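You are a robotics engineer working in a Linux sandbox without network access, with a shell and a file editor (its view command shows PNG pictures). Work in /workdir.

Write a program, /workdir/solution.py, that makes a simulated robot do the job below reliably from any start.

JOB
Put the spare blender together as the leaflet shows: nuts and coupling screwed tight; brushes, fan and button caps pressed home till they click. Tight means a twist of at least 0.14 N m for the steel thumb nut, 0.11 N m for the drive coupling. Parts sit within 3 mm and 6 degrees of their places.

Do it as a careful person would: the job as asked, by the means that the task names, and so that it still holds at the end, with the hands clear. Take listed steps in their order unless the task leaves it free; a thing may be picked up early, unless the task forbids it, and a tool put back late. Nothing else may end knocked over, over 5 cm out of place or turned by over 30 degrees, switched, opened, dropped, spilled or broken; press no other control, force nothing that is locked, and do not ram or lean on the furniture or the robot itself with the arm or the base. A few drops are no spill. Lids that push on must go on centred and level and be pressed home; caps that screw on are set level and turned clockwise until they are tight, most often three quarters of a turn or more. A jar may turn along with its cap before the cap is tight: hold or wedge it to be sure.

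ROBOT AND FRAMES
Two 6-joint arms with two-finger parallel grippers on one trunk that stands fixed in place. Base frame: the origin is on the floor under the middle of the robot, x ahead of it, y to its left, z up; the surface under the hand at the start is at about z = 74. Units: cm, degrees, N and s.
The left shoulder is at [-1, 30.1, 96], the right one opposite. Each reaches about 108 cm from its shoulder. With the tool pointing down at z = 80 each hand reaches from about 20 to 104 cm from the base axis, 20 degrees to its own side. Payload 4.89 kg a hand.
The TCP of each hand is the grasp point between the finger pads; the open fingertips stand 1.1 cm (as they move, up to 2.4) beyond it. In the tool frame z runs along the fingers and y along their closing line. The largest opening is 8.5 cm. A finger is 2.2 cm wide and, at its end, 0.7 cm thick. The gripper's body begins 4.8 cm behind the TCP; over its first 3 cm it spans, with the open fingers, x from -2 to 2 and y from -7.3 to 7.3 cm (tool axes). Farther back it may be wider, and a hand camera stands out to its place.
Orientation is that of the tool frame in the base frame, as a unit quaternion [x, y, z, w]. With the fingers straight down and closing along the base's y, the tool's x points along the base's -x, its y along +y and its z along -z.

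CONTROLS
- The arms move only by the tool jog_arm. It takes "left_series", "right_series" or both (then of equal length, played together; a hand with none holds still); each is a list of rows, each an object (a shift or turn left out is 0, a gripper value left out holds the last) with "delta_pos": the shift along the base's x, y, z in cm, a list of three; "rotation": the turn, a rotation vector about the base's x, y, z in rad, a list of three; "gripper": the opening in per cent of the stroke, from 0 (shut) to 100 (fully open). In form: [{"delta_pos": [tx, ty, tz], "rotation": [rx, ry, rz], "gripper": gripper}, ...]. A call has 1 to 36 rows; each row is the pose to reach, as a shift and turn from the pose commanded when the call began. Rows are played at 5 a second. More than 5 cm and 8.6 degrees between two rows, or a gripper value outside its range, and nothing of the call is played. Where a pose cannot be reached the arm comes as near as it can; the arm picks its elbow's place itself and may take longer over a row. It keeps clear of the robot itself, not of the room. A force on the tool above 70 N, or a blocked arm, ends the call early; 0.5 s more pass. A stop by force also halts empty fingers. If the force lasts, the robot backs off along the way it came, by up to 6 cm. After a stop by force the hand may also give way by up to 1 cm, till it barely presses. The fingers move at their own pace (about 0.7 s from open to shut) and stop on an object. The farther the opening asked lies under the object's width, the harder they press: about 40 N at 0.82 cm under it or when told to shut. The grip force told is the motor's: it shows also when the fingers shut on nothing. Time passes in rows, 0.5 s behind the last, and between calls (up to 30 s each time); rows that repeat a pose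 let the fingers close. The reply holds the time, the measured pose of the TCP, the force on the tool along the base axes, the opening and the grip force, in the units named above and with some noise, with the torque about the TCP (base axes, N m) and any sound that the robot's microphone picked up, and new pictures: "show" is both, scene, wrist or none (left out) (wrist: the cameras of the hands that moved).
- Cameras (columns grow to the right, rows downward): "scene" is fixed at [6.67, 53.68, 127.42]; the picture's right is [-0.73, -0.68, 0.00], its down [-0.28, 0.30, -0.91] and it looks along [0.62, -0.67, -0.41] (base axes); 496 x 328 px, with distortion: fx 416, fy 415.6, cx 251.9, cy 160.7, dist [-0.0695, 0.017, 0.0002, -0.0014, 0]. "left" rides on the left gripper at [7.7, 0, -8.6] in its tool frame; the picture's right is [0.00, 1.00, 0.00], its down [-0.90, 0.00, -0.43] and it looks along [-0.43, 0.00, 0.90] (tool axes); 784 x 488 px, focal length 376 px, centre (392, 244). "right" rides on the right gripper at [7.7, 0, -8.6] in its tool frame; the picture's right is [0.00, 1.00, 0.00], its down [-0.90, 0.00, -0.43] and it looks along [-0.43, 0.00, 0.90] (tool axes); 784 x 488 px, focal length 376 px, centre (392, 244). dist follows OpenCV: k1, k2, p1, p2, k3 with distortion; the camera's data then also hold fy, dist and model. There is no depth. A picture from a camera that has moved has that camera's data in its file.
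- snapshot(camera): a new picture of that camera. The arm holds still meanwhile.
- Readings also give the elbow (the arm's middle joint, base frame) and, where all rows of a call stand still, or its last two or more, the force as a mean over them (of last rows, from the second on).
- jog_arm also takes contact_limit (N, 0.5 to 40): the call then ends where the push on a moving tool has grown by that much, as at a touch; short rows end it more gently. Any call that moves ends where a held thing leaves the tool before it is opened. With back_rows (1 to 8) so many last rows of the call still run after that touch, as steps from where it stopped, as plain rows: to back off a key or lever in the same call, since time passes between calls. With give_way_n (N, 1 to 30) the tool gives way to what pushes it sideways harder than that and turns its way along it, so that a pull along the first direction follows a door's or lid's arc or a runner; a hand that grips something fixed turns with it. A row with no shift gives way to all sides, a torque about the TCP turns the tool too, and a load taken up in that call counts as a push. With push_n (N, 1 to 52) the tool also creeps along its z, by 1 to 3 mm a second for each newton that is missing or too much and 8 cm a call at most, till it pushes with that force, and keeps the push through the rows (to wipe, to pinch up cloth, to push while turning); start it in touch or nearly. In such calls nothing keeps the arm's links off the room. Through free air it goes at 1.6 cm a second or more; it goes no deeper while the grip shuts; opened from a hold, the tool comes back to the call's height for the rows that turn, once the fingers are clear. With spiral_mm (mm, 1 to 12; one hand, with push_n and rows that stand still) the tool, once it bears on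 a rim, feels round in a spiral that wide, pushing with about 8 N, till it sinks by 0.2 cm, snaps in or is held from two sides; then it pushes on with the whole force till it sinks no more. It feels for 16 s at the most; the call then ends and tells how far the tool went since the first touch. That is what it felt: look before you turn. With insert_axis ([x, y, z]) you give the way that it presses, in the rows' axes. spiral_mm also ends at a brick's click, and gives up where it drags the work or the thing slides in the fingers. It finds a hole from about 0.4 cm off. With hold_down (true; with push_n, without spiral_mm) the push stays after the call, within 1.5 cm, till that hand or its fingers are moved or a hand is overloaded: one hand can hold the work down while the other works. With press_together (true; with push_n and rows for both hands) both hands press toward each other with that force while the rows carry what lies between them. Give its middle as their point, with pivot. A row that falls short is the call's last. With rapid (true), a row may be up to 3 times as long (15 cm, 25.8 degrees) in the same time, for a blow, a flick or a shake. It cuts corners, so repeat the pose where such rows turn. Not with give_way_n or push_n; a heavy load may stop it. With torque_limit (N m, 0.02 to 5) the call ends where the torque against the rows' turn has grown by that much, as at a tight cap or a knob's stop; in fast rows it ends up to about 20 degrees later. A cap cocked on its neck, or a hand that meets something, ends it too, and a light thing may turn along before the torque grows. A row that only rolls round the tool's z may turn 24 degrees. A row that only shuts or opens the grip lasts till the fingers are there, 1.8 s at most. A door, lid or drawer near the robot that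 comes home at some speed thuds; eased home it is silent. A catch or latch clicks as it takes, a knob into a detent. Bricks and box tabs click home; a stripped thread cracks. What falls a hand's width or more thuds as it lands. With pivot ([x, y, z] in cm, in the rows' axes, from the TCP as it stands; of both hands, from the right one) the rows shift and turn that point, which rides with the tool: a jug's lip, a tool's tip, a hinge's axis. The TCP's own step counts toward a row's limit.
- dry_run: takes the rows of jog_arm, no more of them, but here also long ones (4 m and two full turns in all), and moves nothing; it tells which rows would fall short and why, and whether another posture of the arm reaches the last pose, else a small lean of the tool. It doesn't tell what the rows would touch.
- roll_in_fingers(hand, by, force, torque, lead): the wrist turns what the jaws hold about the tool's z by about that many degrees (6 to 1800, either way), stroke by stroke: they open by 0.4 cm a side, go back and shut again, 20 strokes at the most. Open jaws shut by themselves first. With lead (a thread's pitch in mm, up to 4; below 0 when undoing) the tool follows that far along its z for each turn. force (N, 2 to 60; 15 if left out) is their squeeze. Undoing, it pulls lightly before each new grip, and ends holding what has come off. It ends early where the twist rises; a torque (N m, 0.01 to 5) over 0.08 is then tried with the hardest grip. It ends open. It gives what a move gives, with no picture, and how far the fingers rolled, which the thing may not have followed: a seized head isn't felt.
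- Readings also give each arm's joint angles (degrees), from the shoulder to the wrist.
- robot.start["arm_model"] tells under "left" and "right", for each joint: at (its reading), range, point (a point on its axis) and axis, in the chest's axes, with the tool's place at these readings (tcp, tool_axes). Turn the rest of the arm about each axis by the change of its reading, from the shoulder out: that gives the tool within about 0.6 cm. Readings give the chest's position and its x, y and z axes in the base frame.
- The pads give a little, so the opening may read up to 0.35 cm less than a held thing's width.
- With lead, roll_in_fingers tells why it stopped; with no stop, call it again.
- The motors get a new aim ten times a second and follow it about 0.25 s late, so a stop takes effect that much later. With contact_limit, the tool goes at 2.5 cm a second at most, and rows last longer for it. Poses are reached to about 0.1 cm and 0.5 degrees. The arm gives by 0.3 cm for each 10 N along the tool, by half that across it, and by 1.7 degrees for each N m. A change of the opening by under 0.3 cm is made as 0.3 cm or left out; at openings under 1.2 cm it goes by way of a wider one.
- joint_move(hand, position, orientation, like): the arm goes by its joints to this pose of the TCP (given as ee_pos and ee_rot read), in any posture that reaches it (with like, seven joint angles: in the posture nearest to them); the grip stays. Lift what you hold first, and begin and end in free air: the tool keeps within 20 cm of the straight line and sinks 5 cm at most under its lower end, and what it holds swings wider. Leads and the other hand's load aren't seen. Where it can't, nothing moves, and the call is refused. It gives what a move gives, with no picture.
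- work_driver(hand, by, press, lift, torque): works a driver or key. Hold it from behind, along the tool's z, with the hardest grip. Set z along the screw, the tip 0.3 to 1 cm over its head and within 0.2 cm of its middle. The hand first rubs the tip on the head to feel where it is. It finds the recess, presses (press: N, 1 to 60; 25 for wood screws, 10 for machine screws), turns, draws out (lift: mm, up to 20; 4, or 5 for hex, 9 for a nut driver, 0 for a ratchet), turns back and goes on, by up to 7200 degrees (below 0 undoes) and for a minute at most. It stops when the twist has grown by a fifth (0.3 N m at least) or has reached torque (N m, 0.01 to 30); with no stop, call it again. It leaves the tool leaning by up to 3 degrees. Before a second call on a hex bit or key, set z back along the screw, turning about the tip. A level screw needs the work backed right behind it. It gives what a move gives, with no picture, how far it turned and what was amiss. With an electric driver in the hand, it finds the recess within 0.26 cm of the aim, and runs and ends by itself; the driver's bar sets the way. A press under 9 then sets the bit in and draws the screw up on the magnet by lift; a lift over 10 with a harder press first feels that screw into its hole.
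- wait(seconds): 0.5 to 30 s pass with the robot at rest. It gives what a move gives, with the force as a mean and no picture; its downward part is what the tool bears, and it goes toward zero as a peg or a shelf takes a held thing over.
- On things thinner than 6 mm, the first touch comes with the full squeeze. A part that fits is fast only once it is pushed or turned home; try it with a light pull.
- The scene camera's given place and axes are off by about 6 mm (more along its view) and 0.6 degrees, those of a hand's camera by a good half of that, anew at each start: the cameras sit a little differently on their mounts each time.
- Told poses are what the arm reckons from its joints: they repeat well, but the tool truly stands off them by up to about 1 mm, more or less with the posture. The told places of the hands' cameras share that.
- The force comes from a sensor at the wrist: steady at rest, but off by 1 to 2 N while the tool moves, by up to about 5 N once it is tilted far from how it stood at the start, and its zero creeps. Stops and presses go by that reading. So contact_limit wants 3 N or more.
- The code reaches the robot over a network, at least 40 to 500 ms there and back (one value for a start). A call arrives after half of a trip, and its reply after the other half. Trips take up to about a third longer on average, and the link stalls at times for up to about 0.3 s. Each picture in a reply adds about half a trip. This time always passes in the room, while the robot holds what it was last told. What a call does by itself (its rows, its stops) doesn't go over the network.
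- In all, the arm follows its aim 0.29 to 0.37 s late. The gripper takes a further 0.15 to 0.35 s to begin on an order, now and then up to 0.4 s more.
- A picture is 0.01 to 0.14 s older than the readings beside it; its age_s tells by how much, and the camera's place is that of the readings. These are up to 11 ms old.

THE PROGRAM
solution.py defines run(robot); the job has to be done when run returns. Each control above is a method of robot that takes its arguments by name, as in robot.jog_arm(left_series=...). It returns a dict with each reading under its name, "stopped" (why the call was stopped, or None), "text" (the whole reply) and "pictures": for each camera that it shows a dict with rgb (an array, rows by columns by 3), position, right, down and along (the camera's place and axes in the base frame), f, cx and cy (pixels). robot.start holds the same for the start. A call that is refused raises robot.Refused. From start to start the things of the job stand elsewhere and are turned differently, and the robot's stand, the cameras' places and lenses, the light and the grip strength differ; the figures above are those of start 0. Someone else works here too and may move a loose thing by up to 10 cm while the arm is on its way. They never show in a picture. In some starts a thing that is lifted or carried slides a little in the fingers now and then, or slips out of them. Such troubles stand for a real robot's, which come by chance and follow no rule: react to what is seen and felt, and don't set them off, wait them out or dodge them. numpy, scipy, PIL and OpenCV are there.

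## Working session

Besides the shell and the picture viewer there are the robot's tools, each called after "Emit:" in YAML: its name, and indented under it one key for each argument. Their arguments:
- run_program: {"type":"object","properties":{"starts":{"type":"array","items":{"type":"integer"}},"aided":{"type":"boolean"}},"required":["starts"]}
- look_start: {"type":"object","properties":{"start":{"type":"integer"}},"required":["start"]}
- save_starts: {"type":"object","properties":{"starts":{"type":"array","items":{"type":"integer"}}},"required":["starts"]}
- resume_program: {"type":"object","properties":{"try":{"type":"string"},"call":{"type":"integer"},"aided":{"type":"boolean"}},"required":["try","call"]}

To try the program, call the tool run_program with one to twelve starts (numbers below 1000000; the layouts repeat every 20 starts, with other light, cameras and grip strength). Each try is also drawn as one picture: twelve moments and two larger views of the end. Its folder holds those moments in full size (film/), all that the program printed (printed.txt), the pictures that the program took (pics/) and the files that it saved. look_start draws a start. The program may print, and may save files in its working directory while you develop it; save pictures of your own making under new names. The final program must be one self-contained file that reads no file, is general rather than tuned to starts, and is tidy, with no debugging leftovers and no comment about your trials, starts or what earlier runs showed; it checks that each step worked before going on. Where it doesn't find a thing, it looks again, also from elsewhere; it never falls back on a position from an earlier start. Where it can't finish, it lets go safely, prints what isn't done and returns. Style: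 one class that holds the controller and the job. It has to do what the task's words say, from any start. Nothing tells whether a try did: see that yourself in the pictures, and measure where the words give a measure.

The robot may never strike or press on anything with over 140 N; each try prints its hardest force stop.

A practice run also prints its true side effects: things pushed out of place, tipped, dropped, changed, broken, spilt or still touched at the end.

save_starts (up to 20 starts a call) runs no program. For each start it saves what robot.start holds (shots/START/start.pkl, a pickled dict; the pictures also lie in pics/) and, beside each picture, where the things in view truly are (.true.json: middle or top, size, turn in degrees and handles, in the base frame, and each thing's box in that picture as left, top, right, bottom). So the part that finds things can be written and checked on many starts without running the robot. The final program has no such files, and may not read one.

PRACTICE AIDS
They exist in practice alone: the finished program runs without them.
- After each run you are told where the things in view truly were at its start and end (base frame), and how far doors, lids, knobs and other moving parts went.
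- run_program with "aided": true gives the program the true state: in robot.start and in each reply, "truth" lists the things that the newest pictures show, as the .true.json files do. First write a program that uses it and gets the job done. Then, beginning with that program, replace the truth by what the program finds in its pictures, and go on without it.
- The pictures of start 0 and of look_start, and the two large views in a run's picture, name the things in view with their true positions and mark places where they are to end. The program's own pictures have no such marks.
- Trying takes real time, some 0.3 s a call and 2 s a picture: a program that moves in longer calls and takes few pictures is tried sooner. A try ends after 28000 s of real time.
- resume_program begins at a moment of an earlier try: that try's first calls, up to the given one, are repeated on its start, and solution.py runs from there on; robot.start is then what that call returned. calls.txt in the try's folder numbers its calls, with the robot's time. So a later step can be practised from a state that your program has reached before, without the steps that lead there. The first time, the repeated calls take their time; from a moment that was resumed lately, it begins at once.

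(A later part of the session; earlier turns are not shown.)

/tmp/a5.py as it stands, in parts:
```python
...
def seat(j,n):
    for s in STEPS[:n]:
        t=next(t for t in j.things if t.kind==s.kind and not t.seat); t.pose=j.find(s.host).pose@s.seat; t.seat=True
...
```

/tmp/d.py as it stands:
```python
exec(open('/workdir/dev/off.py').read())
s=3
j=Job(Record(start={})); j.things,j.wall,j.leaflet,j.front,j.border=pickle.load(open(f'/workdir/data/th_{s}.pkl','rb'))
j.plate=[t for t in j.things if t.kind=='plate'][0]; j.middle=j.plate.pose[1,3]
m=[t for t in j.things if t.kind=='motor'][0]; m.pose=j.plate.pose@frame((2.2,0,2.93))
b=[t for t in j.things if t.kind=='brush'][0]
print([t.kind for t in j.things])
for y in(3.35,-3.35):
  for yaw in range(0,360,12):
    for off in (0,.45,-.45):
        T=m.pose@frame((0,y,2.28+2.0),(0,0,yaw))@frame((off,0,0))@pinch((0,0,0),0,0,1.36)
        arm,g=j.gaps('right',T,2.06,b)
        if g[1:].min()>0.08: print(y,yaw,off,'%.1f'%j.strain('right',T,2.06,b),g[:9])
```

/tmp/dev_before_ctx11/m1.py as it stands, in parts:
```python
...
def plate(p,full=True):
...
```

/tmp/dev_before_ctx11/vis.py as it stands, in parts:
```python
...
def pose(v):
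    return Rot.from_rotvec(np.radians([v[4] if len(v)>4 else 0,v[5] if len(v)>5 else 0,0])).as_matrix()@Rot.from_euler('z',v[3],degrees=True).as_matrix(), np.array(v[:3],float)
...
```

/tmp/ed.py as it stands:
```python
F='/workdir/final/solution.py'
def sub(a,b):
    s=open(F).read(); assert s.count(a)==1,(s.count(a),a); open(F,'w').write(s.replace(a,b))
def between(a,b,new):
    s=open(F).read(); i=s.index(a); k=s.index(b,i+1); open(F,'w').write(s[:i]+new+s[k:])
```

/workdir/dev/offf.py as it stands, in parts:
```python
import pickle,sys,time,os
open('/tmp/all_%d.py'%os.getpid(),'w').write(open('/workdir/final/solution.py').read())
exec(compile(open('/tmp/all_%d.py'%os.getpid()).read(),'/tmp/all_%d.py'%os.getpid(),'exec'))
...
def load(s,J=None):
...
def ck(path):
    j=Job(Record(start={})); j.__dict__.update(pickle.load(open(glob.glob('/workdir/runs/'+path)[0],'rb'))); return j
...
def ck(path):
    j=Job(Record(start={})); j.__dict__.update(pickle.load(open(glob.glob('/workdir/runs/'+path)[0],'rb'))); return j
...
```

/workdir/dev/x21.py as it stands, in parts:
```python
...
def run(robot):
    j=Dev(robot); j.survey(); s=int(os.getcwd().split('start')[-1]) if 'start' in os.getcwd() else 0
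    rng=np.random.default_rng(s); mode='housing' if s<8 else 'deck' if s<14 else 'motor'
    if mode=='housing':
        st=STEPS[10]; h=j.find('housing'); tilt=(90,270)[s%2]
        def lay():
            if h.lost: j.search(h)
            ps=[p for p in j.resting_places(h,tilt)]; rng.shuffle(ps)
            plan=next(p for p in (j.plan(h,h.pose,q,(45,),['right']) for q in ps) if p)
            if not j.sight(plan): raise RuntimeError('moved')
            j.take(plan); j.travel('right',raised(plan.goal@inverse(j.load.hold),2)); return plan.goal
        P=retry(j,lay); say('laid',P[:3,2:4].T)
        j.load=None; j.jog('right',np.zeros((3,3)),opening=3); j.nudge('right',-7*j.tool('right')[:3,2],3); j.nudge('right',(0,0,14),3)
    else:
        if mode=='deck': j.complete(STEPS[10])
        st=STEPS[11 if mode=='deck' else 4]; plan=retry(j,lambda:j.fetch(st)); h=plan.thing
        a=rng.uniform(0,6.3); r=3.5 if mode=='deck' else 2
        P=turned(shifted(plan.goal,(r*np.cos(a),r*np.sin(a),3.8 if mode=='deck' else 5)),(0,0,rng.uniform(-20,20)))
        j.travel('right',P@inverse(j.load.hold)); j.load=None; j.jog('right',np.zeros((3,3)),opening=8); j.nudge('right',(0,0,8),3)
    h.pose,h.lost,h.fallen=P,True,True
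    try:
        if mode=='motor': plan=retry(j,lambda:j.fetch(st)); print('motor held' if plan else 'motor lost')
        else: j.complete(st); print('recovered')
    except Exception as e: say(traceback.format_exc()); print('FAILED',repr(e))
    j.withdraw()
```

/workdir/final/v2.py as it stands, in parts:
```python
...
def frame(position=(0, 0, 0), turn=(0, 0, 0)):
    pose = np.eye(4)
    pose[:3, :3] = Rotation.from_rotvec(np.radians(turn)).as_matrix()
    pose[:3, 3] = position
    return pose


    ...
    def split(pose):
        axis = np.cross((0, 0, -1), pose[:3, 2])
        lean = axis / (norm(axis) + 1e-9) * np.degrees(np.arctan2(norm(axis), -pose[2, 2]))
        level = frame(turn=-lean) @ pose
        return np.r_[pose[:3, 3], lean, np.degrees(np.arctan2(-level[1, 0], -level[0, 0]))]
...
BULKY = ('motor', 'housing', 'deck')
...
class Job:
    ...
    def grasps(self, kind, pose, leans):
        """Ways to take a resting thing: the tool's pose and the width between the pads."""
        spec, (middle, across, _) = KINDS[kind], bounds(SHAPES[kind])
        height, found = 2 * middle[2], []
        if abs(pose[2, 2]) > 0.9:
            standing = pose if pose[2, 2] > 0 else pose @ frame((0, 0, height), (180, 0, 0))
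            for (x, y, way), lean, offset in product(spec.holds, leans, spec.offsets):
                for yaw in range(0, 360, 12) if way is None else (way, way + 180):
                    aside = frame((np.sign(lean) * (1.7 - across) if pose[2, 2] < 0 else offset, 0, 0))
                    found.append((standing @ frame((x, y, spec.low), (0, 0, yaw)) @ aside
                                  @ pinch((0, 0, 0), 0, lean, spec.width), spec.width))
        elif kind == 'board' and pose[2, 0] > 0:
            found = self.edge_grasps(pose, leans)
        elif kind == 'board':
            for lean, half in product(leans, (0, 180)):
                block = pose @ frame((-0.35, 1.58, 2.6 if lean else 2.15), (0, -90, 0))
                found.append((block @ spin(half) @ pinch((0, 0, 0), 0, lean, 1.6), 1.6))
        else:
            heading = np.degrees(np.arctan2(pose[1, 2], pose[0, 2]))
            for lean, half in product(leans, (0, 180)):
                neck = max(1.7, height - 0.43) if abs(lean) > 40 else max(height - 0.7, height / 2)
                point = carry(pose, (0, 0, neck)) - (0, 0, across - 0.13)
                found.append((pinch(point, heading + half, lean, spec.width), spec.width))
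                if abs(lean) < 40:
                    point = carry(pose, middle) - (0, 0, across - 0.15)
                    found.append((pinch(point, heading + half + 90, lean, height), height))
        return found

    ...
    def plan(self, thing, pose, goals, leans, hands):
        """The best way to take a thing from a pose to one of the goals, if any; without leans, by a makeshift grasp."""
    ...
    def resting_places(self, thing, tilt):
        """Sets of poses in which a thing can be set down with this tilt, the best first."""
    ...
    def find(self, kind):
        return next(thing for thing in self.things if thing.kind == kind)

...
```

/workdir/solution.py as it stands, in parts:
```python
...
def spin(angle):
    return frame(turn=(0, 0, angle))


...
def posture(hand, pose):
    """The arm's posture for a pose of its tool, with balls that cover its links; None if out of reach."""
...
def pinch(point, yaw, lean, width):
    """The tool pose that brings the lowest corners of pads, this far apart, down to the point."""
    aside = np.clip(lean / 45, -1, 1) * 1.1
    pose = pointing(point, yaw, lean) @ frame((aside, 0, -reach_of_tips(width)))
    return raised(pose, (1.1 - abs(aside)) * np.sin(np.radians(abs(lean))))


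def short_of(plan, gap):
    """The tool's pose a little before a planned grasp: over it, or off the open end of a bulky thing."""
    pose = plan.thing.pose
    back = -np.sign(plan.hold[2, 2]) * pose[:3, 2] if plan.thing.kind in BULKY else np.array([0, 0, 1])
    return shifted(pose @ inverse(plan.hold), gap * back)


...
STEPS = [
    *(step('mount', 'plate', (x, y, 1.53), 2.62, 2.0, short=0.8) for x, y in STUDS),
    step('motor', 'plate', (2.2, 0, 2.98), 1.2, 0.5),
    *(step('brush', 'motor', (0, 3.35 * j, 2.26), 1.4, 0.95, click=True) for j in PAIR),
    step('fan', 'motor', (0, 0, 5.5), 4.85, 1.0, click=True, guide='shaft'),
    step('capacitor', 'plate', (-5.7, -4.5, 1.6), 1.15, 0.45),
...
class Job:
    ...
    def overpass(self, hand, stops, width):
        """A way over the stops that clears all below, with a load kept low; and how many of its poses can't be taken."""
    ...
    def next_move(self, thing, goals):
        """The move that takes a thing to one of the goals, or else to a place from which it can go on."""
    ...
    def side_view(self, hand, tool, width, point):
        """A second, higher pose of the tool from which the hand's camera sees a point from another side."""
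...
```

Emit:
run_program:
  starts: [2,3,4,7,10,13,16,17]
  aided: true

```text
start 2: the program ran to its end; ended at 218 s after 127 calls; force stops 0; side effects: none; picture: runs/040_start2/film.png
truly, at the start (base frame, cm): rubber mount middle [51.6, 9.9, 74.7], turned -118.0 degrees; rubber mount middle [50.0, -3.9, 74.7], turned 8.0 degrees; rubber mount middle [55.6, 12.0, 74.7], turned 82.0 degrees; rubber mount middle [77.1, -3.1, 74.7], turned -4.0 degrees; blender motor middle [53.8, -32.2, 79.1], turned 91.0 degrees; circuit board middle [73.4, -9.8, 77.0], turned -78.0 degrees; capacitor middle [67.2, -6.2, 75.6], turned 162.0 degrees; blender housing middle [71.2, 8.6, 78.6], turned 178.0 degrees; blender deck middle [73.3, -44.3, 75.1], turned 75.0 degrees; shaft seal middle [41.8, -1.5, 74.4], turned 65.0 degrees; carbon brush middle [50.8, 1.6, 74.7], turned 69.0 degrees; carbon brush middle [51.1, 15.6, 74.7], turned -107.0 degrees; cooling fan middle [76.0, -23.8, 74.7], turned -8.0 degrees; steel thumb nut middle [61.6, -31.9, 75.0], turned -147.0 degrees; steel thumb nut middle [44.7, -42.5, 75.0], turned -94.0 degrees; drive coupling middle [43.7, -21.5, 75.0], turned -64.0 degrees
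truly, at the end (base frame, cm): rubber mount middle [51.6, 9.9, 74.7], turned -118.0 degrees; rubber mount middle [50.0, -3.9, 74.7], turned 8.0 degrees; rubber mount middle [55.6, 12.0, 74.7], turned 82.0 degrees; rubber mount middle [77.1, -3.1, 74.7], turned -4.0 degrees; blender motor middle [53.8, -32.2, 79.1], turned 91.0 degrees; circuit board middle [73.4, -9.8, 77.0], turned -78.0 degrees; capacitor middle [67.2, -6.2, 75.6], turned 162.0 degrees; blender housing middle [59.0, -17.0, 80.2], turned 90.0 degrees; blender deck middle [73.3, -44.3, 75.1], turned 75.0 degrees; shaft seal middle [41.8, -1.5, 74.4], turned 65.0 degrees; carbon brush middle [50.8, 1.6, 74.7], turned 69.0 degrees; carbon brush middle [51.1, 15.6, 74.7], turned -107.0 degrees; cooling fan middle [76.0, -23.8, 74.7], turned -8.0 degrees; steel thumb nut middle [61.6, -31.9, 75.0], turned -147.0 degrees; steel thumb nut middle [44.7, -42.5, 75.0], turned -94.0 degrees; drive coupling middle [43.7, -21.5, 75.0], turned -64.0 degrees
recovered

start 3: the program crashed; ended at 63 s after 48 calls; force stops 0; side effects: none; picture: runs/040_start3/film.png
truly, at the start (base frame, cm): rubber mount middle [48.6, -17.6, 74.7], turned 161.0 degrees; rubber mount middle [72.6, -6.0, 74.7], turned -129.0 degrees; rubber mount middle [43.0, 7.6, 74.7], turned 161.0 degrees; rubber mount middle [69.7, -28.4, 74.7], turned 112.0 degrees; blender motor middle [80.6, -28.6, 79.2], turned -104.0 degrees; circuit board middle [77.2, -7.0, 77.0], turned -97.0 degrees; capacitor middle [49.5, 13.5, 75.6], turned 134.0 degrees; blender housing middle [75.5, 14.8, 78.6], turned -87.0 degrees; blender deck middle [78.8, -47.3, 75.1], turned -96.0 degrees; shaft seal middle [62.4, 10.9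, 74.4], turned 72.0 degrees; carbon brush middle [75.6, 0.9, 74.7], turned 53.0 degrees; carbon brush middle [61.1, 6.0, 74.7], turned 96.0 degrees; cooling fan middle [79.8, -16.9, 74.7], turned -132.0 degrees; steel thumb nut middle [59.8, -34.9, 75.0], turned 37.0 degrees; steel thumb nut middle [57.9, -41.8, 75.0], turned 157.0 degrees; drive coupling middle [50.3, -36.1, 75.0], turned -105.0 degrees
truly, at the end (base frame, cm): rubber mount middle [48.6, -17.6, 74.7], turned 161.0 degrees; rubber mount middle [72.6, -6.0, 74.7], turned -129.0 degrees; rubber mount middle [43.0, 7.6, 74.7], turned 161.0 degrees; rubber mount middle [69.7, -28.4, 74.7], turned 112.0 degrees; blender motor middle [80.6, -28.6, 79.2], turned -104.0 degrees; circuit board middle [77.2, -7.0, 77.0], turned -97.0 degrees; capacitor middle [49.5, 13.5, 75.6], turned 134.0 degrees; blender housing middle [75.5, 14.8, 78.6], turned -87.0 degrees; blender deck middle [78.8, -47.3, 75.1], turned -96.0 degrees; shaft seal middle [62.4, 10.9, 74.4], turned 72.0 degrees; carbon brush middle [75.6, 0.9, 74.7], turned 53.0 degrees; carbon brush middle [61.1, 6.0, 74.7], turned 96.0 degrees; cooling fan middle [79.8, -16.9, 74.7], turned -132.0 degrees; steel thumb nut middle [59.8, -34.9, 75.0], turned 37.0 degrees; steel thumb nut middle [57.9, -41.8, 75.0], turned 157.0 degrees; drive coupling middle [50.3, -36.1, 75.0], turned -105.0 degrees
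Traceback (most recent call last):
  File "solution.py", line 1843, in run
    P=retry(j,lay); say('laid',P[:3,2:4].T)
  File "solution.py", line 1830, in retry
    try: j.recover(); return f()
                             ~^^
  File "solution.py", line 1840, in lay
    plan=next(p for p in (j.plan(h,h.pose,q,(45,),['right']) for q in ps) if p)
StopIteration

start 4: the program ran to its end; ended at 233 s after 132 calls; force stops 0; side effects: none; picture: runs/040_start4/film.png
truly, at the start (base frame, cm): rubber mount middle [60.6, 1.8, 74.7], turned 82.0 degrees; rubber mount middle [57.4, 13.8, 74.7], turned -38.0 degrees; rubber mount middle [59.5, 10.0, 74.7], turned -124.0 degrees; rubber mount middle [37.6, -7.3, 74.7], turned 100.0 degrees; blender motor middle [75.0, -35.8, 79.1], turned -164.0 degrees; circuit board middle [74.8, -17.3, 77.0], turned -96.0 degrees; capacitor middle [63.9, -4.5, 75.6], turned 137.0 degrees; blender housing middle [72.5, 7.0, 78.6], turned -90.0 degrees; blender deck middle [76.9, -51.7, 75.1], turned -89.0 degrees; shaft seal middle [55.3, 7.1, 74.4], turned 8.0 degrees; carbon brush middle [46.9, -21.0, 74.7], turned -135.0 degrees; carbon brush middle [61.0, -34.2, 74.7], turned 171.0 degrees; cooling fan middle [44.8, -12.2, 74.7], turned -61.0 degrees; steel thumb nut middle [52.6, -38.6, 75.0], turned 93.0 degrees; steel thumb nut middle [41.1, -29.0, 75.0], turned -82.0 degrees; drive coupling middle [66.3, -37.4, 75.0], turned 177.0 degrees
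truly, at the end (base frame, cm): rubber mount middle [60.6, 1.8, 74.7], turned 82.0 degrees; rubber mount middle [57.4, 13.8, 74.7], turned -38.0 degrees; rubber mount middle [59.5, 10.0, 74.7], turned -124.0 degrees; rubber mount middle [37.6, -7.3, 74.7], turned 100.0 degrees; blender motor middle [75.0, -35.8, 79.1], turned -164.0 degrees; circuit board middle [74.8, -17.3, 77.0], turned -96.0 degrees; capacitor middle [63.9, -4.5, 75.6], turned 137.0 degrees; blender housing middle [59.0, -22.0, 80.2], turned 90.0 degrees; blender deck middle [76.9, -51.7, 75.1], turned -89.0 degrees; shaft seal middle [55.3, 7.1, 74.4], turned 8.0 degrees; carbon brush middle [46.9, -21.0, 74.7], turned -135.0 degrees; cooling fan middle [44.8, -12.2, 74.7], turned -61.0 degrees; steel thumb nut middle [52.6, -38.6, 75.0], turned 93.0 degrees; steel thumb nut middle [41.1, -29.0, 75.0], turned -82.0 degrees; drive coupling middle [66.3, -37.4, 75.0], turned 177.0 degrees; blue button cap middle [37.8, -44.2, 74.6], turned 85.0 degrees
recovered

start 7: the program crashed; ended at 60 s after 48 calls; force stops 0; side effects: none; picture: runs/040_start7/film.png
truly, at the start (base frame, cm): rubber mount middle [70.9, 5.1, 74.7], turned 152.0 degrees; rubber mount middle [58.7, 23.9, 74.7], turned -178.0 degrees; rubber mount middle [44.4, 7.4, 74.7], turned -26.0 degrees; rubber mount middle [69.9, -1.2, 74.7], turned 58.0 degrees; blender motor middle [79.5, -22.2, 79.1], turned -161.0 degrees; circuit board middle [80.3, -5.0, 77.0], turned -78.0 degrees; capacitor middle [62.9, 11.3, 75.6], turned 30.0 degrees; blender housing middle [76.1, 15.0, 78.6], turned -91.0 degrees; blender deck middle [76.9, -48.7, 75.1], turned -89.0 degrees; shaft seal middle [51.7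, -6.8, 74.4], turned -152.0 degrees; carbon brush middle [58.4, 2.5, 74.7], turned 25.0 degrees; carbon brush middle [74.5, -6.6, 74.7], turned 52.0 degrees; cooling fan middle [47.9, -22.8, 74.7], turned 159.0 degrees; steel thumb nut middle [48.3, -32.7, 75.0], turned 60.0 degrees; steel thumb nut middle [59.0, -39.4, 75.0], turned 12.0 degrees; drive coupling middle [58.0, -53.3, 75.0], turned 49.0 degrees
truly, at the end (base frame, cm): rubber mount middle [70.9, 5.1, 74.7], turned 152.0 degrees; rubber mount middle [58.7, 23.9, 74.7], turned -178.0 degrees; rubber mount middle [44.4, 7.4, 74.7], turned -26.0 degrees; rubber mount middle [69.9, -1.2, 74.7], turned 58.0 degrees; blender motor middle [79.5, -22.2, 79.1], turned -161.0 degrees; circuit board middle [80.3, -5.0, 77.0], turned -78.0 degrees; capacitor middle [62.9, 11.3, 75.6], turned 30.0 degrees; blender housing middle [76.1, 15.0, 78.6], turned -91.0 degrees; blender deck middle [76.9, -48.7, 75.1], turned -89.0 degrees; shaft seal middle [51.7, -6.8, 74.4], turned -152.0 degrees; carbon brush middle [58.4, 2.5, 74.7], turned 25.0 degrees; carbon brush middle [74.5, -6.6, 74.7], turned 52.0 degrees; cooling fan middle [47.9, -22.8, 74.7], turned 159.0 degrees; steel thumb nut middle [59.0, -39.4, 75.0], turned 12.0 degrees; drive coupling middle [58.0, -53.3, 75.0], turned 49.0 degrees; blue button cap middle [73.2, -34.8, 74.6], turned -22.0 degrees
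Traceback (most recent call last):
  File "solution.py", line 1843, in run
    P=retry(j,lay); say('laid',P[:3,2:4].T)
  File "solution.py", line 1830, in retry
    try: j.recover(); return f()
                             ~^^
  File "solution.py", line 1840, in lay
    plan=next(p for p in (j.plan(h,h.pose,q,(45,),['right']) for q in ps) if p)
StopIteration

start 10: the program ran to its end; ended at 265 s after 154 calls; force stops 0; side effects: none; picture: runs/040_start10/film.png
truly, at the start (base frame, cm): rubber mount middle [53.5, -5.1, 74.7], turned 26.0 degrees; rubber mount middle [70.9, 0.0, 74.7], turned 125.0 degrees; rubber mount middle [53.2, 16.9, 74.7], turned -155.0 degrees; rubber mount middle [51.1, 10.4, 74.7], turned -179.0 degrees; blender motor middle [78.8, -32.1, 79.1], turned 145.0 degrees; circuit board middle [78.5, -16.7, 77.0], turned -83.0 degrees; capacitor middle [42.6, 0.2, 75.6], turned 91.0 degrees; blender housing middle [72.3, 16.2, 78.6], turned -91.0 degrees; blender deck middle [83.3, -47.8, 75.1], turned -94.0 degrees; shaft seal middle [60.1, 9.8, 74.4], turned 149.0 degrees; carbon brush middle [80.5, -7.4, 74.7], turned -141.0 degrees; carbon brush middle [51.1, -16.6, 74.7], turned -71.0 degrees; cooling fan middle [68.1, -32.6, 74.7], turned -159.0 degrees; steel thumb nut middle [41.0, -44.2, 75.0], turned -84.0 degrees; steel thumb nut middle [66.2, -42.3, 75.0], turned 83.0 degrees; drive coupling middle [54.7, -35.2, 75.0], turned 176.0 degrees
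truly, at the end (base frame, cm): rubber mount middle [53.5, -5.1, 74.7], turned 26.0 degrees; rubber mount middle [70.9, 0.0, 74.7], turned 125.0 degrees; rubber mount middle [53.2, 16.9, 74.7], turned -155.0 degrees; rubber mount middle [51.1, 10.4, 74.7], turned -179.0 degrees; blender motor middle [78.8, -32.1, 79.1], turned 145.0 degrees; circuit board middle [78.5, -16.7, 77.0], turned -83.0 degrees; capacitor middle [42.6, 0.2, 75.6], turned 91.0 degrees; blender housing middle [64.0, -17.0, 80.2], turned -90.0 degrees; blender deck middle [64.1, -17.0, 85.9], turned -90.0 degrees; shaft seal middle [60.1, 9.8, 74.4], turned 149.0 degrees; carbon brush middle [80.5, -7.4, 74.7], turned -141.0 degrees; carbon brush middle [51.1, -16.6, 74.7], turned -71.0 degrees; cooling fan middle [68.1, -32.6, 74.7], turned -159.0 degrees; steel thumb nut middle [41.0, -44.2, 75.0], turned -84.0 degrees; steel thumb nut middle [66.2, -42.3, 75.0], turned 83.0 degrees; drive coupling middle [54.7, -35.2, 75.0], turned 176.0 degrees
recovered

start 13: the program ran to its end; ended at 261 s after 148 calls; force stops 0; side effects: none; picture: runs/040_start13/film.png
truly, at the start (base frame, cm): rubber mount middle [49.0, -7.9, 74.7], turned -134.0 degrees; rubber mount middle [63.3, -1.8, 74.7], turned 72.0 degrees; rubber mount middle [78.5, -7.1, 74.7], turned -37.0 degrees; rubber mount middle [76.7, -0.9, 74.7], turned -107.0 degrees; blender motor middle [84.0, -30.9, 79.2], turned 8.0 degrees; circuit board middle [83.8, -6.0, 77.0], turned -80.0 degrees; capacitor middle [71.8, 10.3, 75.6], turned 159.0 degrees; blender housing middle [85.2, 15.4, 78.6], turned -97.0 degrees; blender deck middle [79.0, -44.8, 75.1], turned -84.0 degrees; shaft seal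 middle [72.5, 19.0, 74.4], turned 66.0 degrees; carbon brush middle [54.0, -6.3, 74.7], turned 125.0 degrees; carbon brush middle [80.9, 1.5, 74.7], turned 135.0 degrees; cooling fan middle [83.2, -19.7, 74.7], turned -75.0 degrees; steel thumb nut middle [61.3, -29.0, 75.0], turned -129.0 degrees; steel thumb nut middle [61.0, -51.1, 75.0], turned -132.0 degrees; drive coupling middle [52.9, -30.0, 75.0], turned -95.0 degrees
truly, at the end (base frame, cm): rubber mount middle [49.0, -7.9, 74.7], turned -134.0 degrees; rubber mount middle [63.3, -1.8, 74.7], turned 72.0 degrees; rubber mount middle [78.5, -7.1, 74.7], turned -37.0 degrees; rubber mount middle [76.7, -0.9, 74.7], turned -107.0 degrees; blender motor middle [84.0, -30.9, 79.2], turned 8.0 degrees; circuit board middle [83.8, -6.0, 77.0], turned -80.0 degrees; capacitor middle [71.8, 10.3, 75.6], turned 159.0 degrees; blender housing middle [69.0, -17.0, 80.2], turned 90.0 degrees; blender deck middle [69.1, -17.0, 85.9], turned -90.0 degrees; shaft seal middle [72.5, 19.0, 74.4], turned 66.0 degrees; carbon brush middle [54.0, -6.3, 74.7], turned 125.0 degrees; carbon brush middle [80.9, 1.5, 74.7], turned 135.0 degrees; cooling fan middle [83.2, -19.7, 74.7], turned -75.0 degrees; steel thumb nut middle [61.3, -29.0, 75.0], turned -129.0 degrees; steel thumb nut middle [61.0, -51.1, 75.0], turned -132.0 degrees; drive coupling middle [52.9, -30.0, 75.0], turned -95.0 degrees
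recovered

start 16: the program ran to its end; ended at 277 s after 151 calls; force stops 0; side effects: none; picture: runs/040_start16/film.png
truly, at the start (base frame, cm): rubber mount middle [75.3, -8.7, 74.7], turned -169.0 degrees; rubber mount middle [50.7, -12.0, 74.7], turned -1.0 degrees; rubber mount middle [77.8, 4.0, 74.7], turned 54.0 degrees; rubber mount middle [55.4, 0.5, 74.7], turned 59.0 degrees; blender motor middle [76.1, -35.4, 79.2], turned -49.0 degrees; circuit board middle [78.5, -16.9, 77.0], turned -92.0 degrees; capacitor middle [54.1, -5.2, 75.6], turned 106.0 degrees; blender housing middle [79.0, 15.3, 78.6], turned -86.0 degrees; blender deck middle [83.2, -50.6, 75.1], turned 90.0 degrees; shaft seal middle [56.3, 14.6, 74.4], turned -161.0 degrees; carbon brush middle [45.7, -15.1, 74.7], turned 144.0 degrees; carbon brush middle [79.6, -1.3, 74.7], turned 61.0 degrees; cooling fan middle [63.7, -41.0, 74.7], turned 3.0 degrees; steel thumb nut middle [50.7, -38.5, 75.0], turned -119.0 degrees; steel thumb nut middle [63.2, -27.6, 75.0], turned -175.0 degrees; drive coupling middle [50.6, -48.9, 75.0], turned -10.0 degrees
truly, at the end (base frame, cm): rubber mount middle [75.3, -8.7, 74.7], turned -169.0 degrees; rubber mount middle [50.7, -12.0, 74.7], turned -1.0 degrees; rubber mount middle [77.8, 4.0, 74.7], turned 54.0 degrees; rubber mount middle [55.4, 0.5, 74.7], turned 59.0 degrees; blender motor middle [67.8, -18.1, 81.8], turned 90.0 degrees; circuit board middle [78.5, -16.9, 77.0], turned -92.0 degrees; capacitor middle [54.1, -5.2, 75.6], turned 106.0 degrees; blender housing middle [79.0, 15.3, 78.6], turned -86.0 degrees; blender deck middle [83.2, -50.6, 75.1], turned 90.0 degrees; shaft seal middle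 [56.3, 14.6, 74.4], turned -161.0 degrees; carbon brush middle [45.7, -15.1, 74.7], turned 144.0 degrees; carbon brush middle [79.6, -1.3, 74.7], turned 61.0 degrees; cooling fan middle [63.7, -41.0, 74.7], turned 3.0 degrees; steel thumb nut middle [50.7, -38.5, 75.0], turned -119.0 degrees; steel thumb nut middle [63.2, -27.6, 75.0], turned -175.0 degrees; drive coupling middle [50.6, -48.9, 75.0], turned -10.0 degrees
motor lost

start 17: the program ran to its end; ended at 204 s after 88 calls; force stops 0; side effects: none; picture: runs/040_start17/film.png
truly, at the start (base frame, cm): rubber mount middle [79.6, -5.5, 74.7], turned -4.0 degrees; rubber mount middle [69.7, 23.4, 74.7], turned 148.0 degrees; rubber mount middle [66.7, -2.2, 74.7], turned -37.0 degrees; rubber mount middle [58.0, -35.3, 74.7], turned 79.0 degrees; blender motor middle [89.7, -19.8, 79.1], turned 36.0 degrees; circuit board middle [82.4, 2.8, 77.0], turned -95.0 degrees; capacitor middle [63.3, 9.7, 75.6], turned 51.0 degrees; blender housing middle [98.2, 16.5, 78.6], turned 82.0 degrees; blender deck middle [84.9, -46.5, 75.1], turned -88.0 degrees; shaft seal middle [60.5, 19.2, 74.4], turned 172.0 degrees; carbon brush middle [92.0, -9.8, 74.7], turned 170.0 degrees; carbon brush middle [68.7, 3.2, 74.7], turned -64.0 degrees; cooling fan middle [80.4, -32.8, 74.7], turned -116.0 degrees; steel thumb nut middle [53.7, -18.0, 75.0], turned 72.0 degrees; steel thumb nut middle [69.9, -43.7, 75.0], turned -88.0 degrees; drive coupling middle [65.1, -45.3, 75.0], turned 89.0 degrees
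truly, at the end (base frame, cm): rubber mount middle [79.6, -5.5, 74.7], turned -4.0 degrees; rubber mount middle [69.7, 23.4, 74.7], turned 148.0 degrees; rubber mount middle [66.7, -2.2, 74.7], turned -37.0 degrees; rubber mount middle [58.0, -35.3, 74.7], turned 79.0 degrees; blender motor middle [77.2, -15.7, 82.1], turned 82.0 degrees; circuit board middle [82.4, 2.8, 77.0], turned -95.0 degrees; capacitor middle [63.3, 9.7, 75.6], turned 51.0 degrees; blender housing middle [98.2, 16.5, 78.6], turned 82.0 degrees; blender deck middle [84.9, -46.5, 75.1], turned -88.0 degrees; shaft seal middle [60.5, 19.2, 74.4], turned 172.0 degrees; carbon brush middle [92.0, -9.8, 74.7], turned 170.0 degrees; carbon brush middle [68.7, 3.2, 74.7], turned -64.0 degrees; cooling fan middle [80.4, -32.8, 74.7], turned -116.0 degrees; steel thumb nut middle [53.7, -18.0, 75.0], turned 72.0 degrees; steel thumb nut middle [69.9, -43.7, 75.0], turned -88.0 degrees; drive coupling middle [65.1, -45.3, 75.0], turned 89.0 degrees
motor lost
```

```bash
cd /workdir; cp final/v2.py solution.py; for s in 2 4 10 13 16 17; do echo "== $s"; grep -a -v "^align\|checkpoint\|touch$\|grip [01]" runs/040_start$s/log.txt | cut -c1-150 | head -22; done
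```

```text
== 2
plan housing right 5.38  [33.4  11.75 81.  ] #48
seen [71.07  8.56 74.01] [ 0.06 -0.06 -0.03] True
laid [[ 1.   -0.    0.  ]
 [33.4  11.75 81.  ]]
#### step 10 housing
search housing False [33.26 11.71 81.07] [ 1.   -0.05 -0.  ]
   TRUTH [([37.9, 11.4, 81.0], 90, 177.0)]
plan housing right 11.52  [38.   11.75 74.  ] #75
seen [33.25 11.66 81.01] [-0.01 -0.05 -0.06] True
   #93 jog_arm right hand out of reach, approached as far as the arm can: row 19 (row 19: the arm would meet the other arm; short by 1.0 cm and 0.0 de
   #94 jog_arm right hand out of reach, approached as far as the arm can: row 2 (row 2: the arm would meet the other arm; short by 0.3 cm and 0.0 degr
plan housing right 2.28  [ 58.93 -16.96  75.6 ] #96
seen [37.47 11.49 74.04] [-0.53 -0.26  0.04] True
hold [-0.03 -0.05  0.01] [0.08 0.11 0.07] True
enter True [ 58.89 -16.98  75.6 ] off [ 0.07  0.01 -0.01]
placed housing [ 58.89 -16.98  75.6 ] 0.00
   TRUTH [([59.0, -17.0, 80.2], 0, 90.0)]
== 4
plan housing right 5.78  [73.  12.1 81. ] #48
seen [72.53  7.01 74.01] [-0.01  0.03  0.07] True
laid [[ 0.  -1.   0. ]
 [73.  12.1 81. ]]
#### step 10 housing
search housing False [73.79 11.53 81.1 ] [-0.17 -0.99 -0.01]
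   TRUTH [([73.0, 7.0, 81.0], 90, 173.0)]
plan housing right 11.54  [73.   7.5 74. ] #75
seen [73.87 11.53 81.02] [ 0.08 -0.   -0.09] True
plan housing right 2.42  [ 59.04 -21.99  75.6 ] #96
seen [73.06  7.55 74.03] [0.06 0.05 0.03] True
hold [ 0.02  0.03 -0.03] [0.14 0.01 0.08] True
enter True [ 59.05 -22.02  75.6 ] off [-0.01 -0.02  0.03]
placed housing [ 59.05 -22.02  75.6 ] 0.00
   TRUTH [([59.0, -22.0, 80.2], 0, 90.0)]
== 10
#### step 10 housing
plan housing right 2.55  [ 64.02 -16.97  75.6 ] #48
seen [72.33 16.22 74.04] [ 0.02  0.01 -0.08] True
hold [ 0.02 -0.    0.08] [-0.1  -0.26 -0.06] True
enter True [ 64.   -16.99  75.6 ] off [ 0.03  0.05 -0.04]
placed housing [ 64.   -16.99  75.6 ] 0.00
   TRUTH [([64.0, -17.0, 80.2], 0, -90.0)]
plan deck right 7.98  [77.75 12.75 74.  ] #80
seen [ 83.29 -47.8   74.01] [-0.44  0.26 -0.01] True
plan deck right 1.23  [ 64.   -16.99  84.78] #98
seen [77.68 12.86 74.01] [-0.07  0.11  0.01] True
#### step 11 deck
search deck False [ 67.28 -17.94  85.9 ] [0.2  0.   0.98]
   TRUTH [([67.5, -17.9, 86.9], 12, -101.0)]
plan deck right 0.85  [ 64.   -16.99  84.78] #124
seen [ 67.29 -17.91  85.9 ] [0.01 0.02 0.01] True
hold [-0.02  0.    0.02] [-0.18  0.2   0.12] True
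enter True [ 64.03 -16.96  84.78] off [0.02 0.04 0.07]
placed deck [ 64.03 -16.96  84.78] 0.00
   TRUTH [([64.1, -17.0, 85.9], 0, -90.0)]
== 13
#### step 10 housing
plan housing right 3.40  [ 68.92 -17.03  75.6 ] #48
seen [85.16 15.41 74.02] [ 0.06  0.12 -0.01] True
hold [-0.03 -0.07  0.06] [-0.16  0.13 -0.14] True
enter True [ 68.94 -17.04  75.6 ] off [ 0.03  0.04 -0.07]
placed housing [ 68.94 -17.04  75.6 ] 0.00
   TRUTH [([69.0, -17.0, 80.2], 0, 90.0)]
plan deck right 6.84  [46.  6. 74.] #69
seen [ 78.91 -44.79  74.01] [0.17 0.17 0.06] True
!!!! RuntimeError('the fingers met something over the deck') #82 
retry RuntimeError('the fingers met something over the deck')
search deck False [ 69.67 -42.8   73.99] [-0.  0.  1.]
   TRUTH [([69.8, -42.8, 75.1], 0, -84.0)]
plan deck right 4.70  [ 68.94 -17.04  84.78] #90
seen [ 69.71 -42.8   74.01] [0.04 0.   0.02] True
#### step 11 deck
search deck False [ 71.96 -19.6   85.86] [0.2  0.   0.98]
   TRUTH [([72.3, -19.6, 86.9], 12, -77.0)]
plan deck right 0.96  [ 68.94 -17.04  84.78] #111
seen [ 71.97 -19.6   85.86] [ 0.01  0.   -0.  ] True
hold [ 0.03  0.02 -0.02] [0.07 0.09 0.04] True
enter True [ 68.92 -17.    84.78] off [ 0.07 -0.   -0.01]
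== 16
plan motor right 0.82  [ 66.18 -16.9   76.98] #48
seen [ 76.05 -35.27  74.  ] [-0.04 -0.03  0.01] True
   grip 4.10 #67 p [ 76.05 -35.25  80.14] F [1.6 0.9 4.1] w 4.87 g 45.10
search motor False [ 65.26 -18.    77.33] [0.49 0.   0.87]
   TRUTH [([67.8, -18.1, 81.8], 29, 90.0)]
plan motor right 1.34  [ 66.18 -16.9   76.98] #80
seen [ 65.28 -18.03  77.3 ] [ 0.02 -0.03 -0.03] True
   grip 4.10 #99 p [ 69.93 -17.95  82.56] F [-0.4  0.1 -0.3] w 4.13 g 0.10
!!!! RuntimeError('the motor is not in the fingers') #99 
retry RuntimeError('the motor is not in the fingers')
   grip 5.80 #100 p [ 69.93 -17.95  82.57] F [-0.3  0.2 -0.3] w 5.83 g 0.10
plan motor right 1.33  [ 66.18 -16.9   76.98] #101
seen [ 65.29 -18.02  77.29] [ 0.01  0.01 -0.01] True
   grip 4.10 #108 p [ 69.9  -18.    82.59] F [-0.3  0.6  0.3] w 4.13 g 0.10
!!!! RuntimeError('the motor is not in the fingers') #108 
retry RuntimeError('the motor is not in the fingers')
   grip 5.80 #109 p [ 69.9  -18.    82.59] F [-0.2  0.6  0.4] w 5.83 g 0.00
plan motor right 1.33  [ 66.18 -16.9   76.98] #110
seen [ 65.3  -18.02  77.29] [ 0.01 -0.01 -0.  ] True
   grip 4.10 #125 p [ 69.94 -18.02  82.64] F [-0.4 -0.1  0.1] w 4.13 g 0.00
!!!! RuntimeError('the motor is not in the fingers') #125 
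retry RuntimeError('the motor is not in the fingers')
== 17
plan motor right 0.51  [ 76.28 -17.02  76.98] #48
seen [ 89.75 -19.89  74.  ] [ 0.01 -0.05 -0.  ] True
   grip 4.10 #57 p [ 89.76 -19.88  80.13] F [-1.3  0.7  5.1] w 4.88 g 47.20
search motor False [ 77.01 -18.27  77.6 ] [0.05 0.48 0.88]
   TRUTH [([77.2, -15.8, 82.1], 29, 83.0)]
plan motor right 2.85  [ 76.28 -17.02  76.98] #70
!!!! RuntimeError('the right hand fell short') #73 
retry RuntimeError('the right hand fell short')
plan motor right 5.87  [ 76.28 -17.02  76.98] #73
!!!! RuntimeError('the right hand fell short') #74 
retry RuntimeError('the right hand fell short')
plan motor right 11.84  [54.72 -5.5  74.  ] #74
seen [ 76.97 -18.29  77.63] [-0.04 -0.02  0.03] True
   grip 4.10 #81 p [ 77.52 -14.11  83.25] F [0.2 1.4 0.1] w 4.12 g 0.10
!!!! RuntimeError('the motor is not in the fingers') #81 
retry RuntimeError('the motor is not in the fingers')
   grip 5.80 #82 p [ 77.52 -14.11  83.24] F [ 0.2  1.6 -0.1] w 5.84 g 0.10
plan motor right 2.88  [ 76.28 -17.02  76.98] #83
!!!! RuntimeError('the right hand fell short') #86 
retry RuntimeError('the right hand fell short')
plan motor right 5.92  [ 76.28 -17.02  76.98] #86
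!!!! RuntimeError('the right hand fell short') #87 
```

```bash
cd /workdir; grep -a "#7[0-4] " runs/040_start17/log.txt | cut -c1-330; cat > /tmp/e3.py <<'E'
exec(open('/tmp/ed.py').read())
sub("""        if abs(pose[2, 2]) > 0.9:
            standing =""","""        if abs(pose[2, 2]) > (0.6 if kind in BULKY else 0.9):
            standing =""")
E
python /tmp/e3.py; cat > /tmp/a8.py <<'E'
exec(open('/workdir/dev/offf.py').read())
j=ck('039_start3/ck_*.pkl'); h=j.find('housing'); h.lost=False; h.pose=frame((75.5,14.7,74),(0,0,3))
ps=list(j.resting_places(h,270)); print(len(ps),[len(p) for p in ps])
for q in ps[:40]:
    p=j.plan(h,h.pose,q,(45,),['right']); print(q[0][:3,3],q[0][:3,2],p and p.strain)
for s in (16,17):
    f=sorted(glob.glob(f'/workdir/runs/040_start{s}/ck_*.pkl'),key=lambda f:int(f.split('_')[-1][:-4]))[-1]
    j=ck(f.split('runs/')[1]); print(f,j.find('motor').pose[:3,2:4].T)
E
python /tmp/a8.py | tail -16
```

```text
!!!! RuntimeError('the right hand fell short') #73 
!!!! RuntimeError('the right hand fell short') #74 
[41.25  1.35 83.7 ] [-0. -1. -0.] None
[38.   0.  83.7] [ 0.71 -0.71 -0.  ] None
[36.65 -3.25 83.7 ] [ 1. -0. -0.] None
[38.  -6.5 83.7] [ 0.71  0.71 -0.  ] None
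[41.25 -7.85 83.7 ] [ 0.  1. -0.] None
[44.5 -6.5 83.7] [-0.71  0.71 -0.  ] None
[53.85 -0.25 83.7 ] [-1.  0. -0.] None
[49.25  4.35 83.7 ] [-0. -1. -0.] None
[46.   3.  83.7] [ 0.71 -0.71 -0.  ] None
[44.65 -0.25 83.7 ] [ 1. -0. -0.] None
[49.25 -4.85 83.7 ] [ 0.  1. -0.] None
[52.5 -3.5 83.7] [-0.71  0.71 -0.  ] None
/workdir/runs/040_start16/ck_72.pkl [[  0.     0.     1.  ]
 [ 64.36 -17.73  81.98]]
/workdir/runs/040_start17/ck_62.pkl [[  0.     0.     1.  ]
 [ 77.43 -18.65  81.98]]
```

```bash
cd /workdir; sed -n 69,88p runs/040_start17/calls.txt | tr '\n' ';'; echo; cat > /tmp/a9.py <<'E'
exec(open('/workdir/dev/offf.py').read().replace("/workdir/final/solution.py","/workdir/runs/040_start17/solution.py").replace("').read())\nexec(compile","').read().split('import pickle, time')[0])\nexec(compile"))
j=ck('040_start17/ck_62.pkl'); m=j.find('motor'); m.lost=False
a=np.array([0.05,.48,.88]); a/=norm(a); ax=np.cross((0,0,1),a); m.pose=frame((77.01,-18.27,77.6),ax/norm(ax)*np.degrees(np.arccos(a[2])))@spin(-7)
goals=[j.plate.pose@STEPS[4].seat@spin(y) for y in (0,180)]
p=j.next_move(m,goals); ab=short_of(p,5); print(p.strain,ab,posture('right',ab)); sv=j.side_view('right',ab,p.opening,m.pose[:3,3]); print(sv,posture('right',sv))
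for n in (72,76,78,85):
    try: print(n,pickle.load(open('/workdir/runs/040_start17/v_%03d.pkl'%n,'rb'))['tool'][:3].T)
    except Exception as e: print(n,'none')
way,f=j.overpass('right',[sv,ab],6.5); print(f)
for w in way: q=posture('right',w); print(w[:3,3],w[:3,2],'%.0f %.0f %.0f'%(q.bend,q.roll,q.skew))
E
python /tmp/a9.py 2>&1 | grep -v "^ *\[ *[0-9]*\.[0-9]* *-*[0-9]*\.[0-9]* *[0-9]*\.[0-9]* *[46]\.[0-9 ]*\]" | cut -c1-160
```

```text
69 121.1 s jog_arm;70 121.3 s snapshot;71 155.0 s jog_arm;72 155.3 s snapshot;73 159.7 s jog_arm;74 164.8 s jog_arm;75 170.5 s jog_arm;76 170.8 s snapshot;77 175.6 s jog_arm;78 175.9 s snapshot;79 177.5 s jog_arm;80 179.9 s jog_arm;81 182.0 s jog_arm;82 183.9 s jog_arm;83 185.7 s jog_arm;84 189.1 s jog_arm;85 189.3 s snapshot;86 193.7 s jog_arm;87 198.9 s jog_arm;88 203.7 s jog_arm;
2.704079003113407 [[  0.99  -0.1   -0.    77.51]
 [ -0.1   -0.99  -0.   -13.43]
 [ -0.     0.    -1.    81.82]
 [  0.     0.     0.     1.  ]] namespace(bend=np.float64(70.86886043107981), roll=np.float64(-162.29534204521778), skew=np.float64(8.358639672104035e-16), ball
       [ 59.06, -30.24, 112.24,   6.  ],
       [ 65.49, -28.9 , 108.69,   6.  ],
       [ 70.31, -27.9 , 106.02,   6.1 ],
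       [ 69.09, -22.02, 106.02,   4.3 ],
       [ 65.96, -15.83, 106.02,   4.3 ],
       [ 72.62, -14.45, 106.02,   4.3 ],
       [ 77.51, -13.43, 107.82,   4.3 ],
       [ 77.51, -13.43, 101.02,   4.  ]]))
[[  0.24  -0.97  -0.    81.73]
 [ -0.97  -0.24   0.   -17.09]
 [ -0.     0.    -1.    84.82]
 [  0.     0.     0.     1.  ]] namespace(bend=np.float64(62.63759901959356), roll=np.float64(-95.52067495598095), skew=np.float64(6.728482331434182e-15), balls
       [ 61.74, -32.93, 113.91,   6.  ],
       [ 68.59, -31.9 , 111.12,   6.  ],
       [ 73.73, -31.13, 109.02,   6.1 ],
       [ 72.84, -25.2 , 109.02,   4.3 ],
       [ 70.06, -18.84, 109.02,   4.3 ],
       [ 76.79, -17.83, 109.02,   4.3 ],
       [ 81.73, -17.09, 110.82,   4.3 ],
       [ 81.73, -17.09, 104.02,   4.  ]]))
72 [[  0.23  -0.97   0.  ]
 [ -0.97  -0.23   0.  ]
 [ -0.    -0.    -1.  ]
 [ 81.69 -17.19  84.83]]
76 [[  0.78  -0.39  -0.5 ]
 [ -0.44  -0.9    0.02]
 [ -0.45   0.2   -0.87]
 [ 70.87 -15.23  89.81]]
78 [[ -0.09  -0.86  -0.5 ]
 [ -0.99   0.11   0.  ]
 [  0.05   0.5   -0.87]
 [ 77.75 -11.74  87.54]]
85 [[  0.22  -0.97  -0.  ]
 [ -0.97  -0.22   0.  ]
 [ -0.     0.    -1.  ]
 [ 81.81 -17.24  84.87]]
0
[ 81.73 -17.09  88.  ] [-0.  0. -1.] 61 -96 0
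[ 81.26 -16.68  88.  ] [-0.  0. -1.] 62 -103 0
[ 80.8  -16.27  88.  ] [-0.  0. -1.] 63 -110 0
[ 80.33 -15.87  88.  ] [-0.  0. -1.] 63 -118 0
[ 79.86 -15.46  88.  ] [-0.  0. -1.] 64 -125 0
[ 79.39 -15.05  88.  ] [-0.  0. -1.] 65 -133 0
[ 78.92 -14.65  88.  ] [-0.  0. -1.] 66 -140 0
[ 78.45 -14.24  88.  ] [-0.  0. -1.] 66 -147 0
[ 77.98 -13.83  88.  ] [-0.  0. -1.] 67 -155 0
[ 77.51 -13.43  88.  ] [-0.  0. -1.] 68 -162 0
```

```bash
cd /workdir; cat > /tmp/e4.py <<'E'
exec(open('/tmp/ed.py').read())
between("        height, found = 2 * middle[2], []","        elif kind == 'board' and pose[2, 0] > 0:",'''        height, inverted, found = 2 * middle[2], pose[2, 2] < -0.9, []
        flipped = pose @ frame((0, 0, height), (180, 0, 0))
        if kind == 'housing' and abs(pose[2, 2]) < 0.6:
            for end, (x, y, way), half, lean in product((pose, flipped), spec.holds, (0, 180), leans):
                if lean > 0 and not x * y:
                    found.append((end @ pinch((x, y, spec.low), way + half, lean, spec.width), spec.width))
        elif kind in BULKY or abs(pose[2, 2]) > 0.9:
            for (x, y, way), lean, offset in product(spec.holds, leans, spec.offsets):
                for yaw in range(0, 360, 12) if way is None else (way, way + 180):
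                    aside = frame((np.sign(lean) * (1.7 - across) if inverted else offset, 0, 0))
                    found.append(((flipped if inverted else pose) @ frame((x, y, spec.low), (0, 0, yaw)) @ aside
                                  @ pinch((0, 0, 0), 0, lean, spec.width), spec.width))
''')
E
python /tmp/e4.py; sed -i 's/ps=\[p for p in j.resting_places(h,tilt)\]/ps=[[p[0]@spin(a)] for p in j.resting_places(h,tilt) for a in (0,180)]/' dev/x21.py; sed -i "s/mode='housing' if s<8 else 'deck' if s<14 else 'motor'/mode='housing' if s<14 else 'motor'/; s/plan=retry(j,lambda:j.fetch(st)); print('motor held' if plan else 'motor lost')/plan=retry(j,lambda:j.fetch(st)); print('motor held' if plan else 'motor lost'); plan and j.aim(plan,j.plate,1.2)/" dev/x21.py; cat final/solution.py dev/logtail.py dev/x21.py > solution.py; python -c "import solution" ; rm -f log.txt
```

```text
(no output)
```

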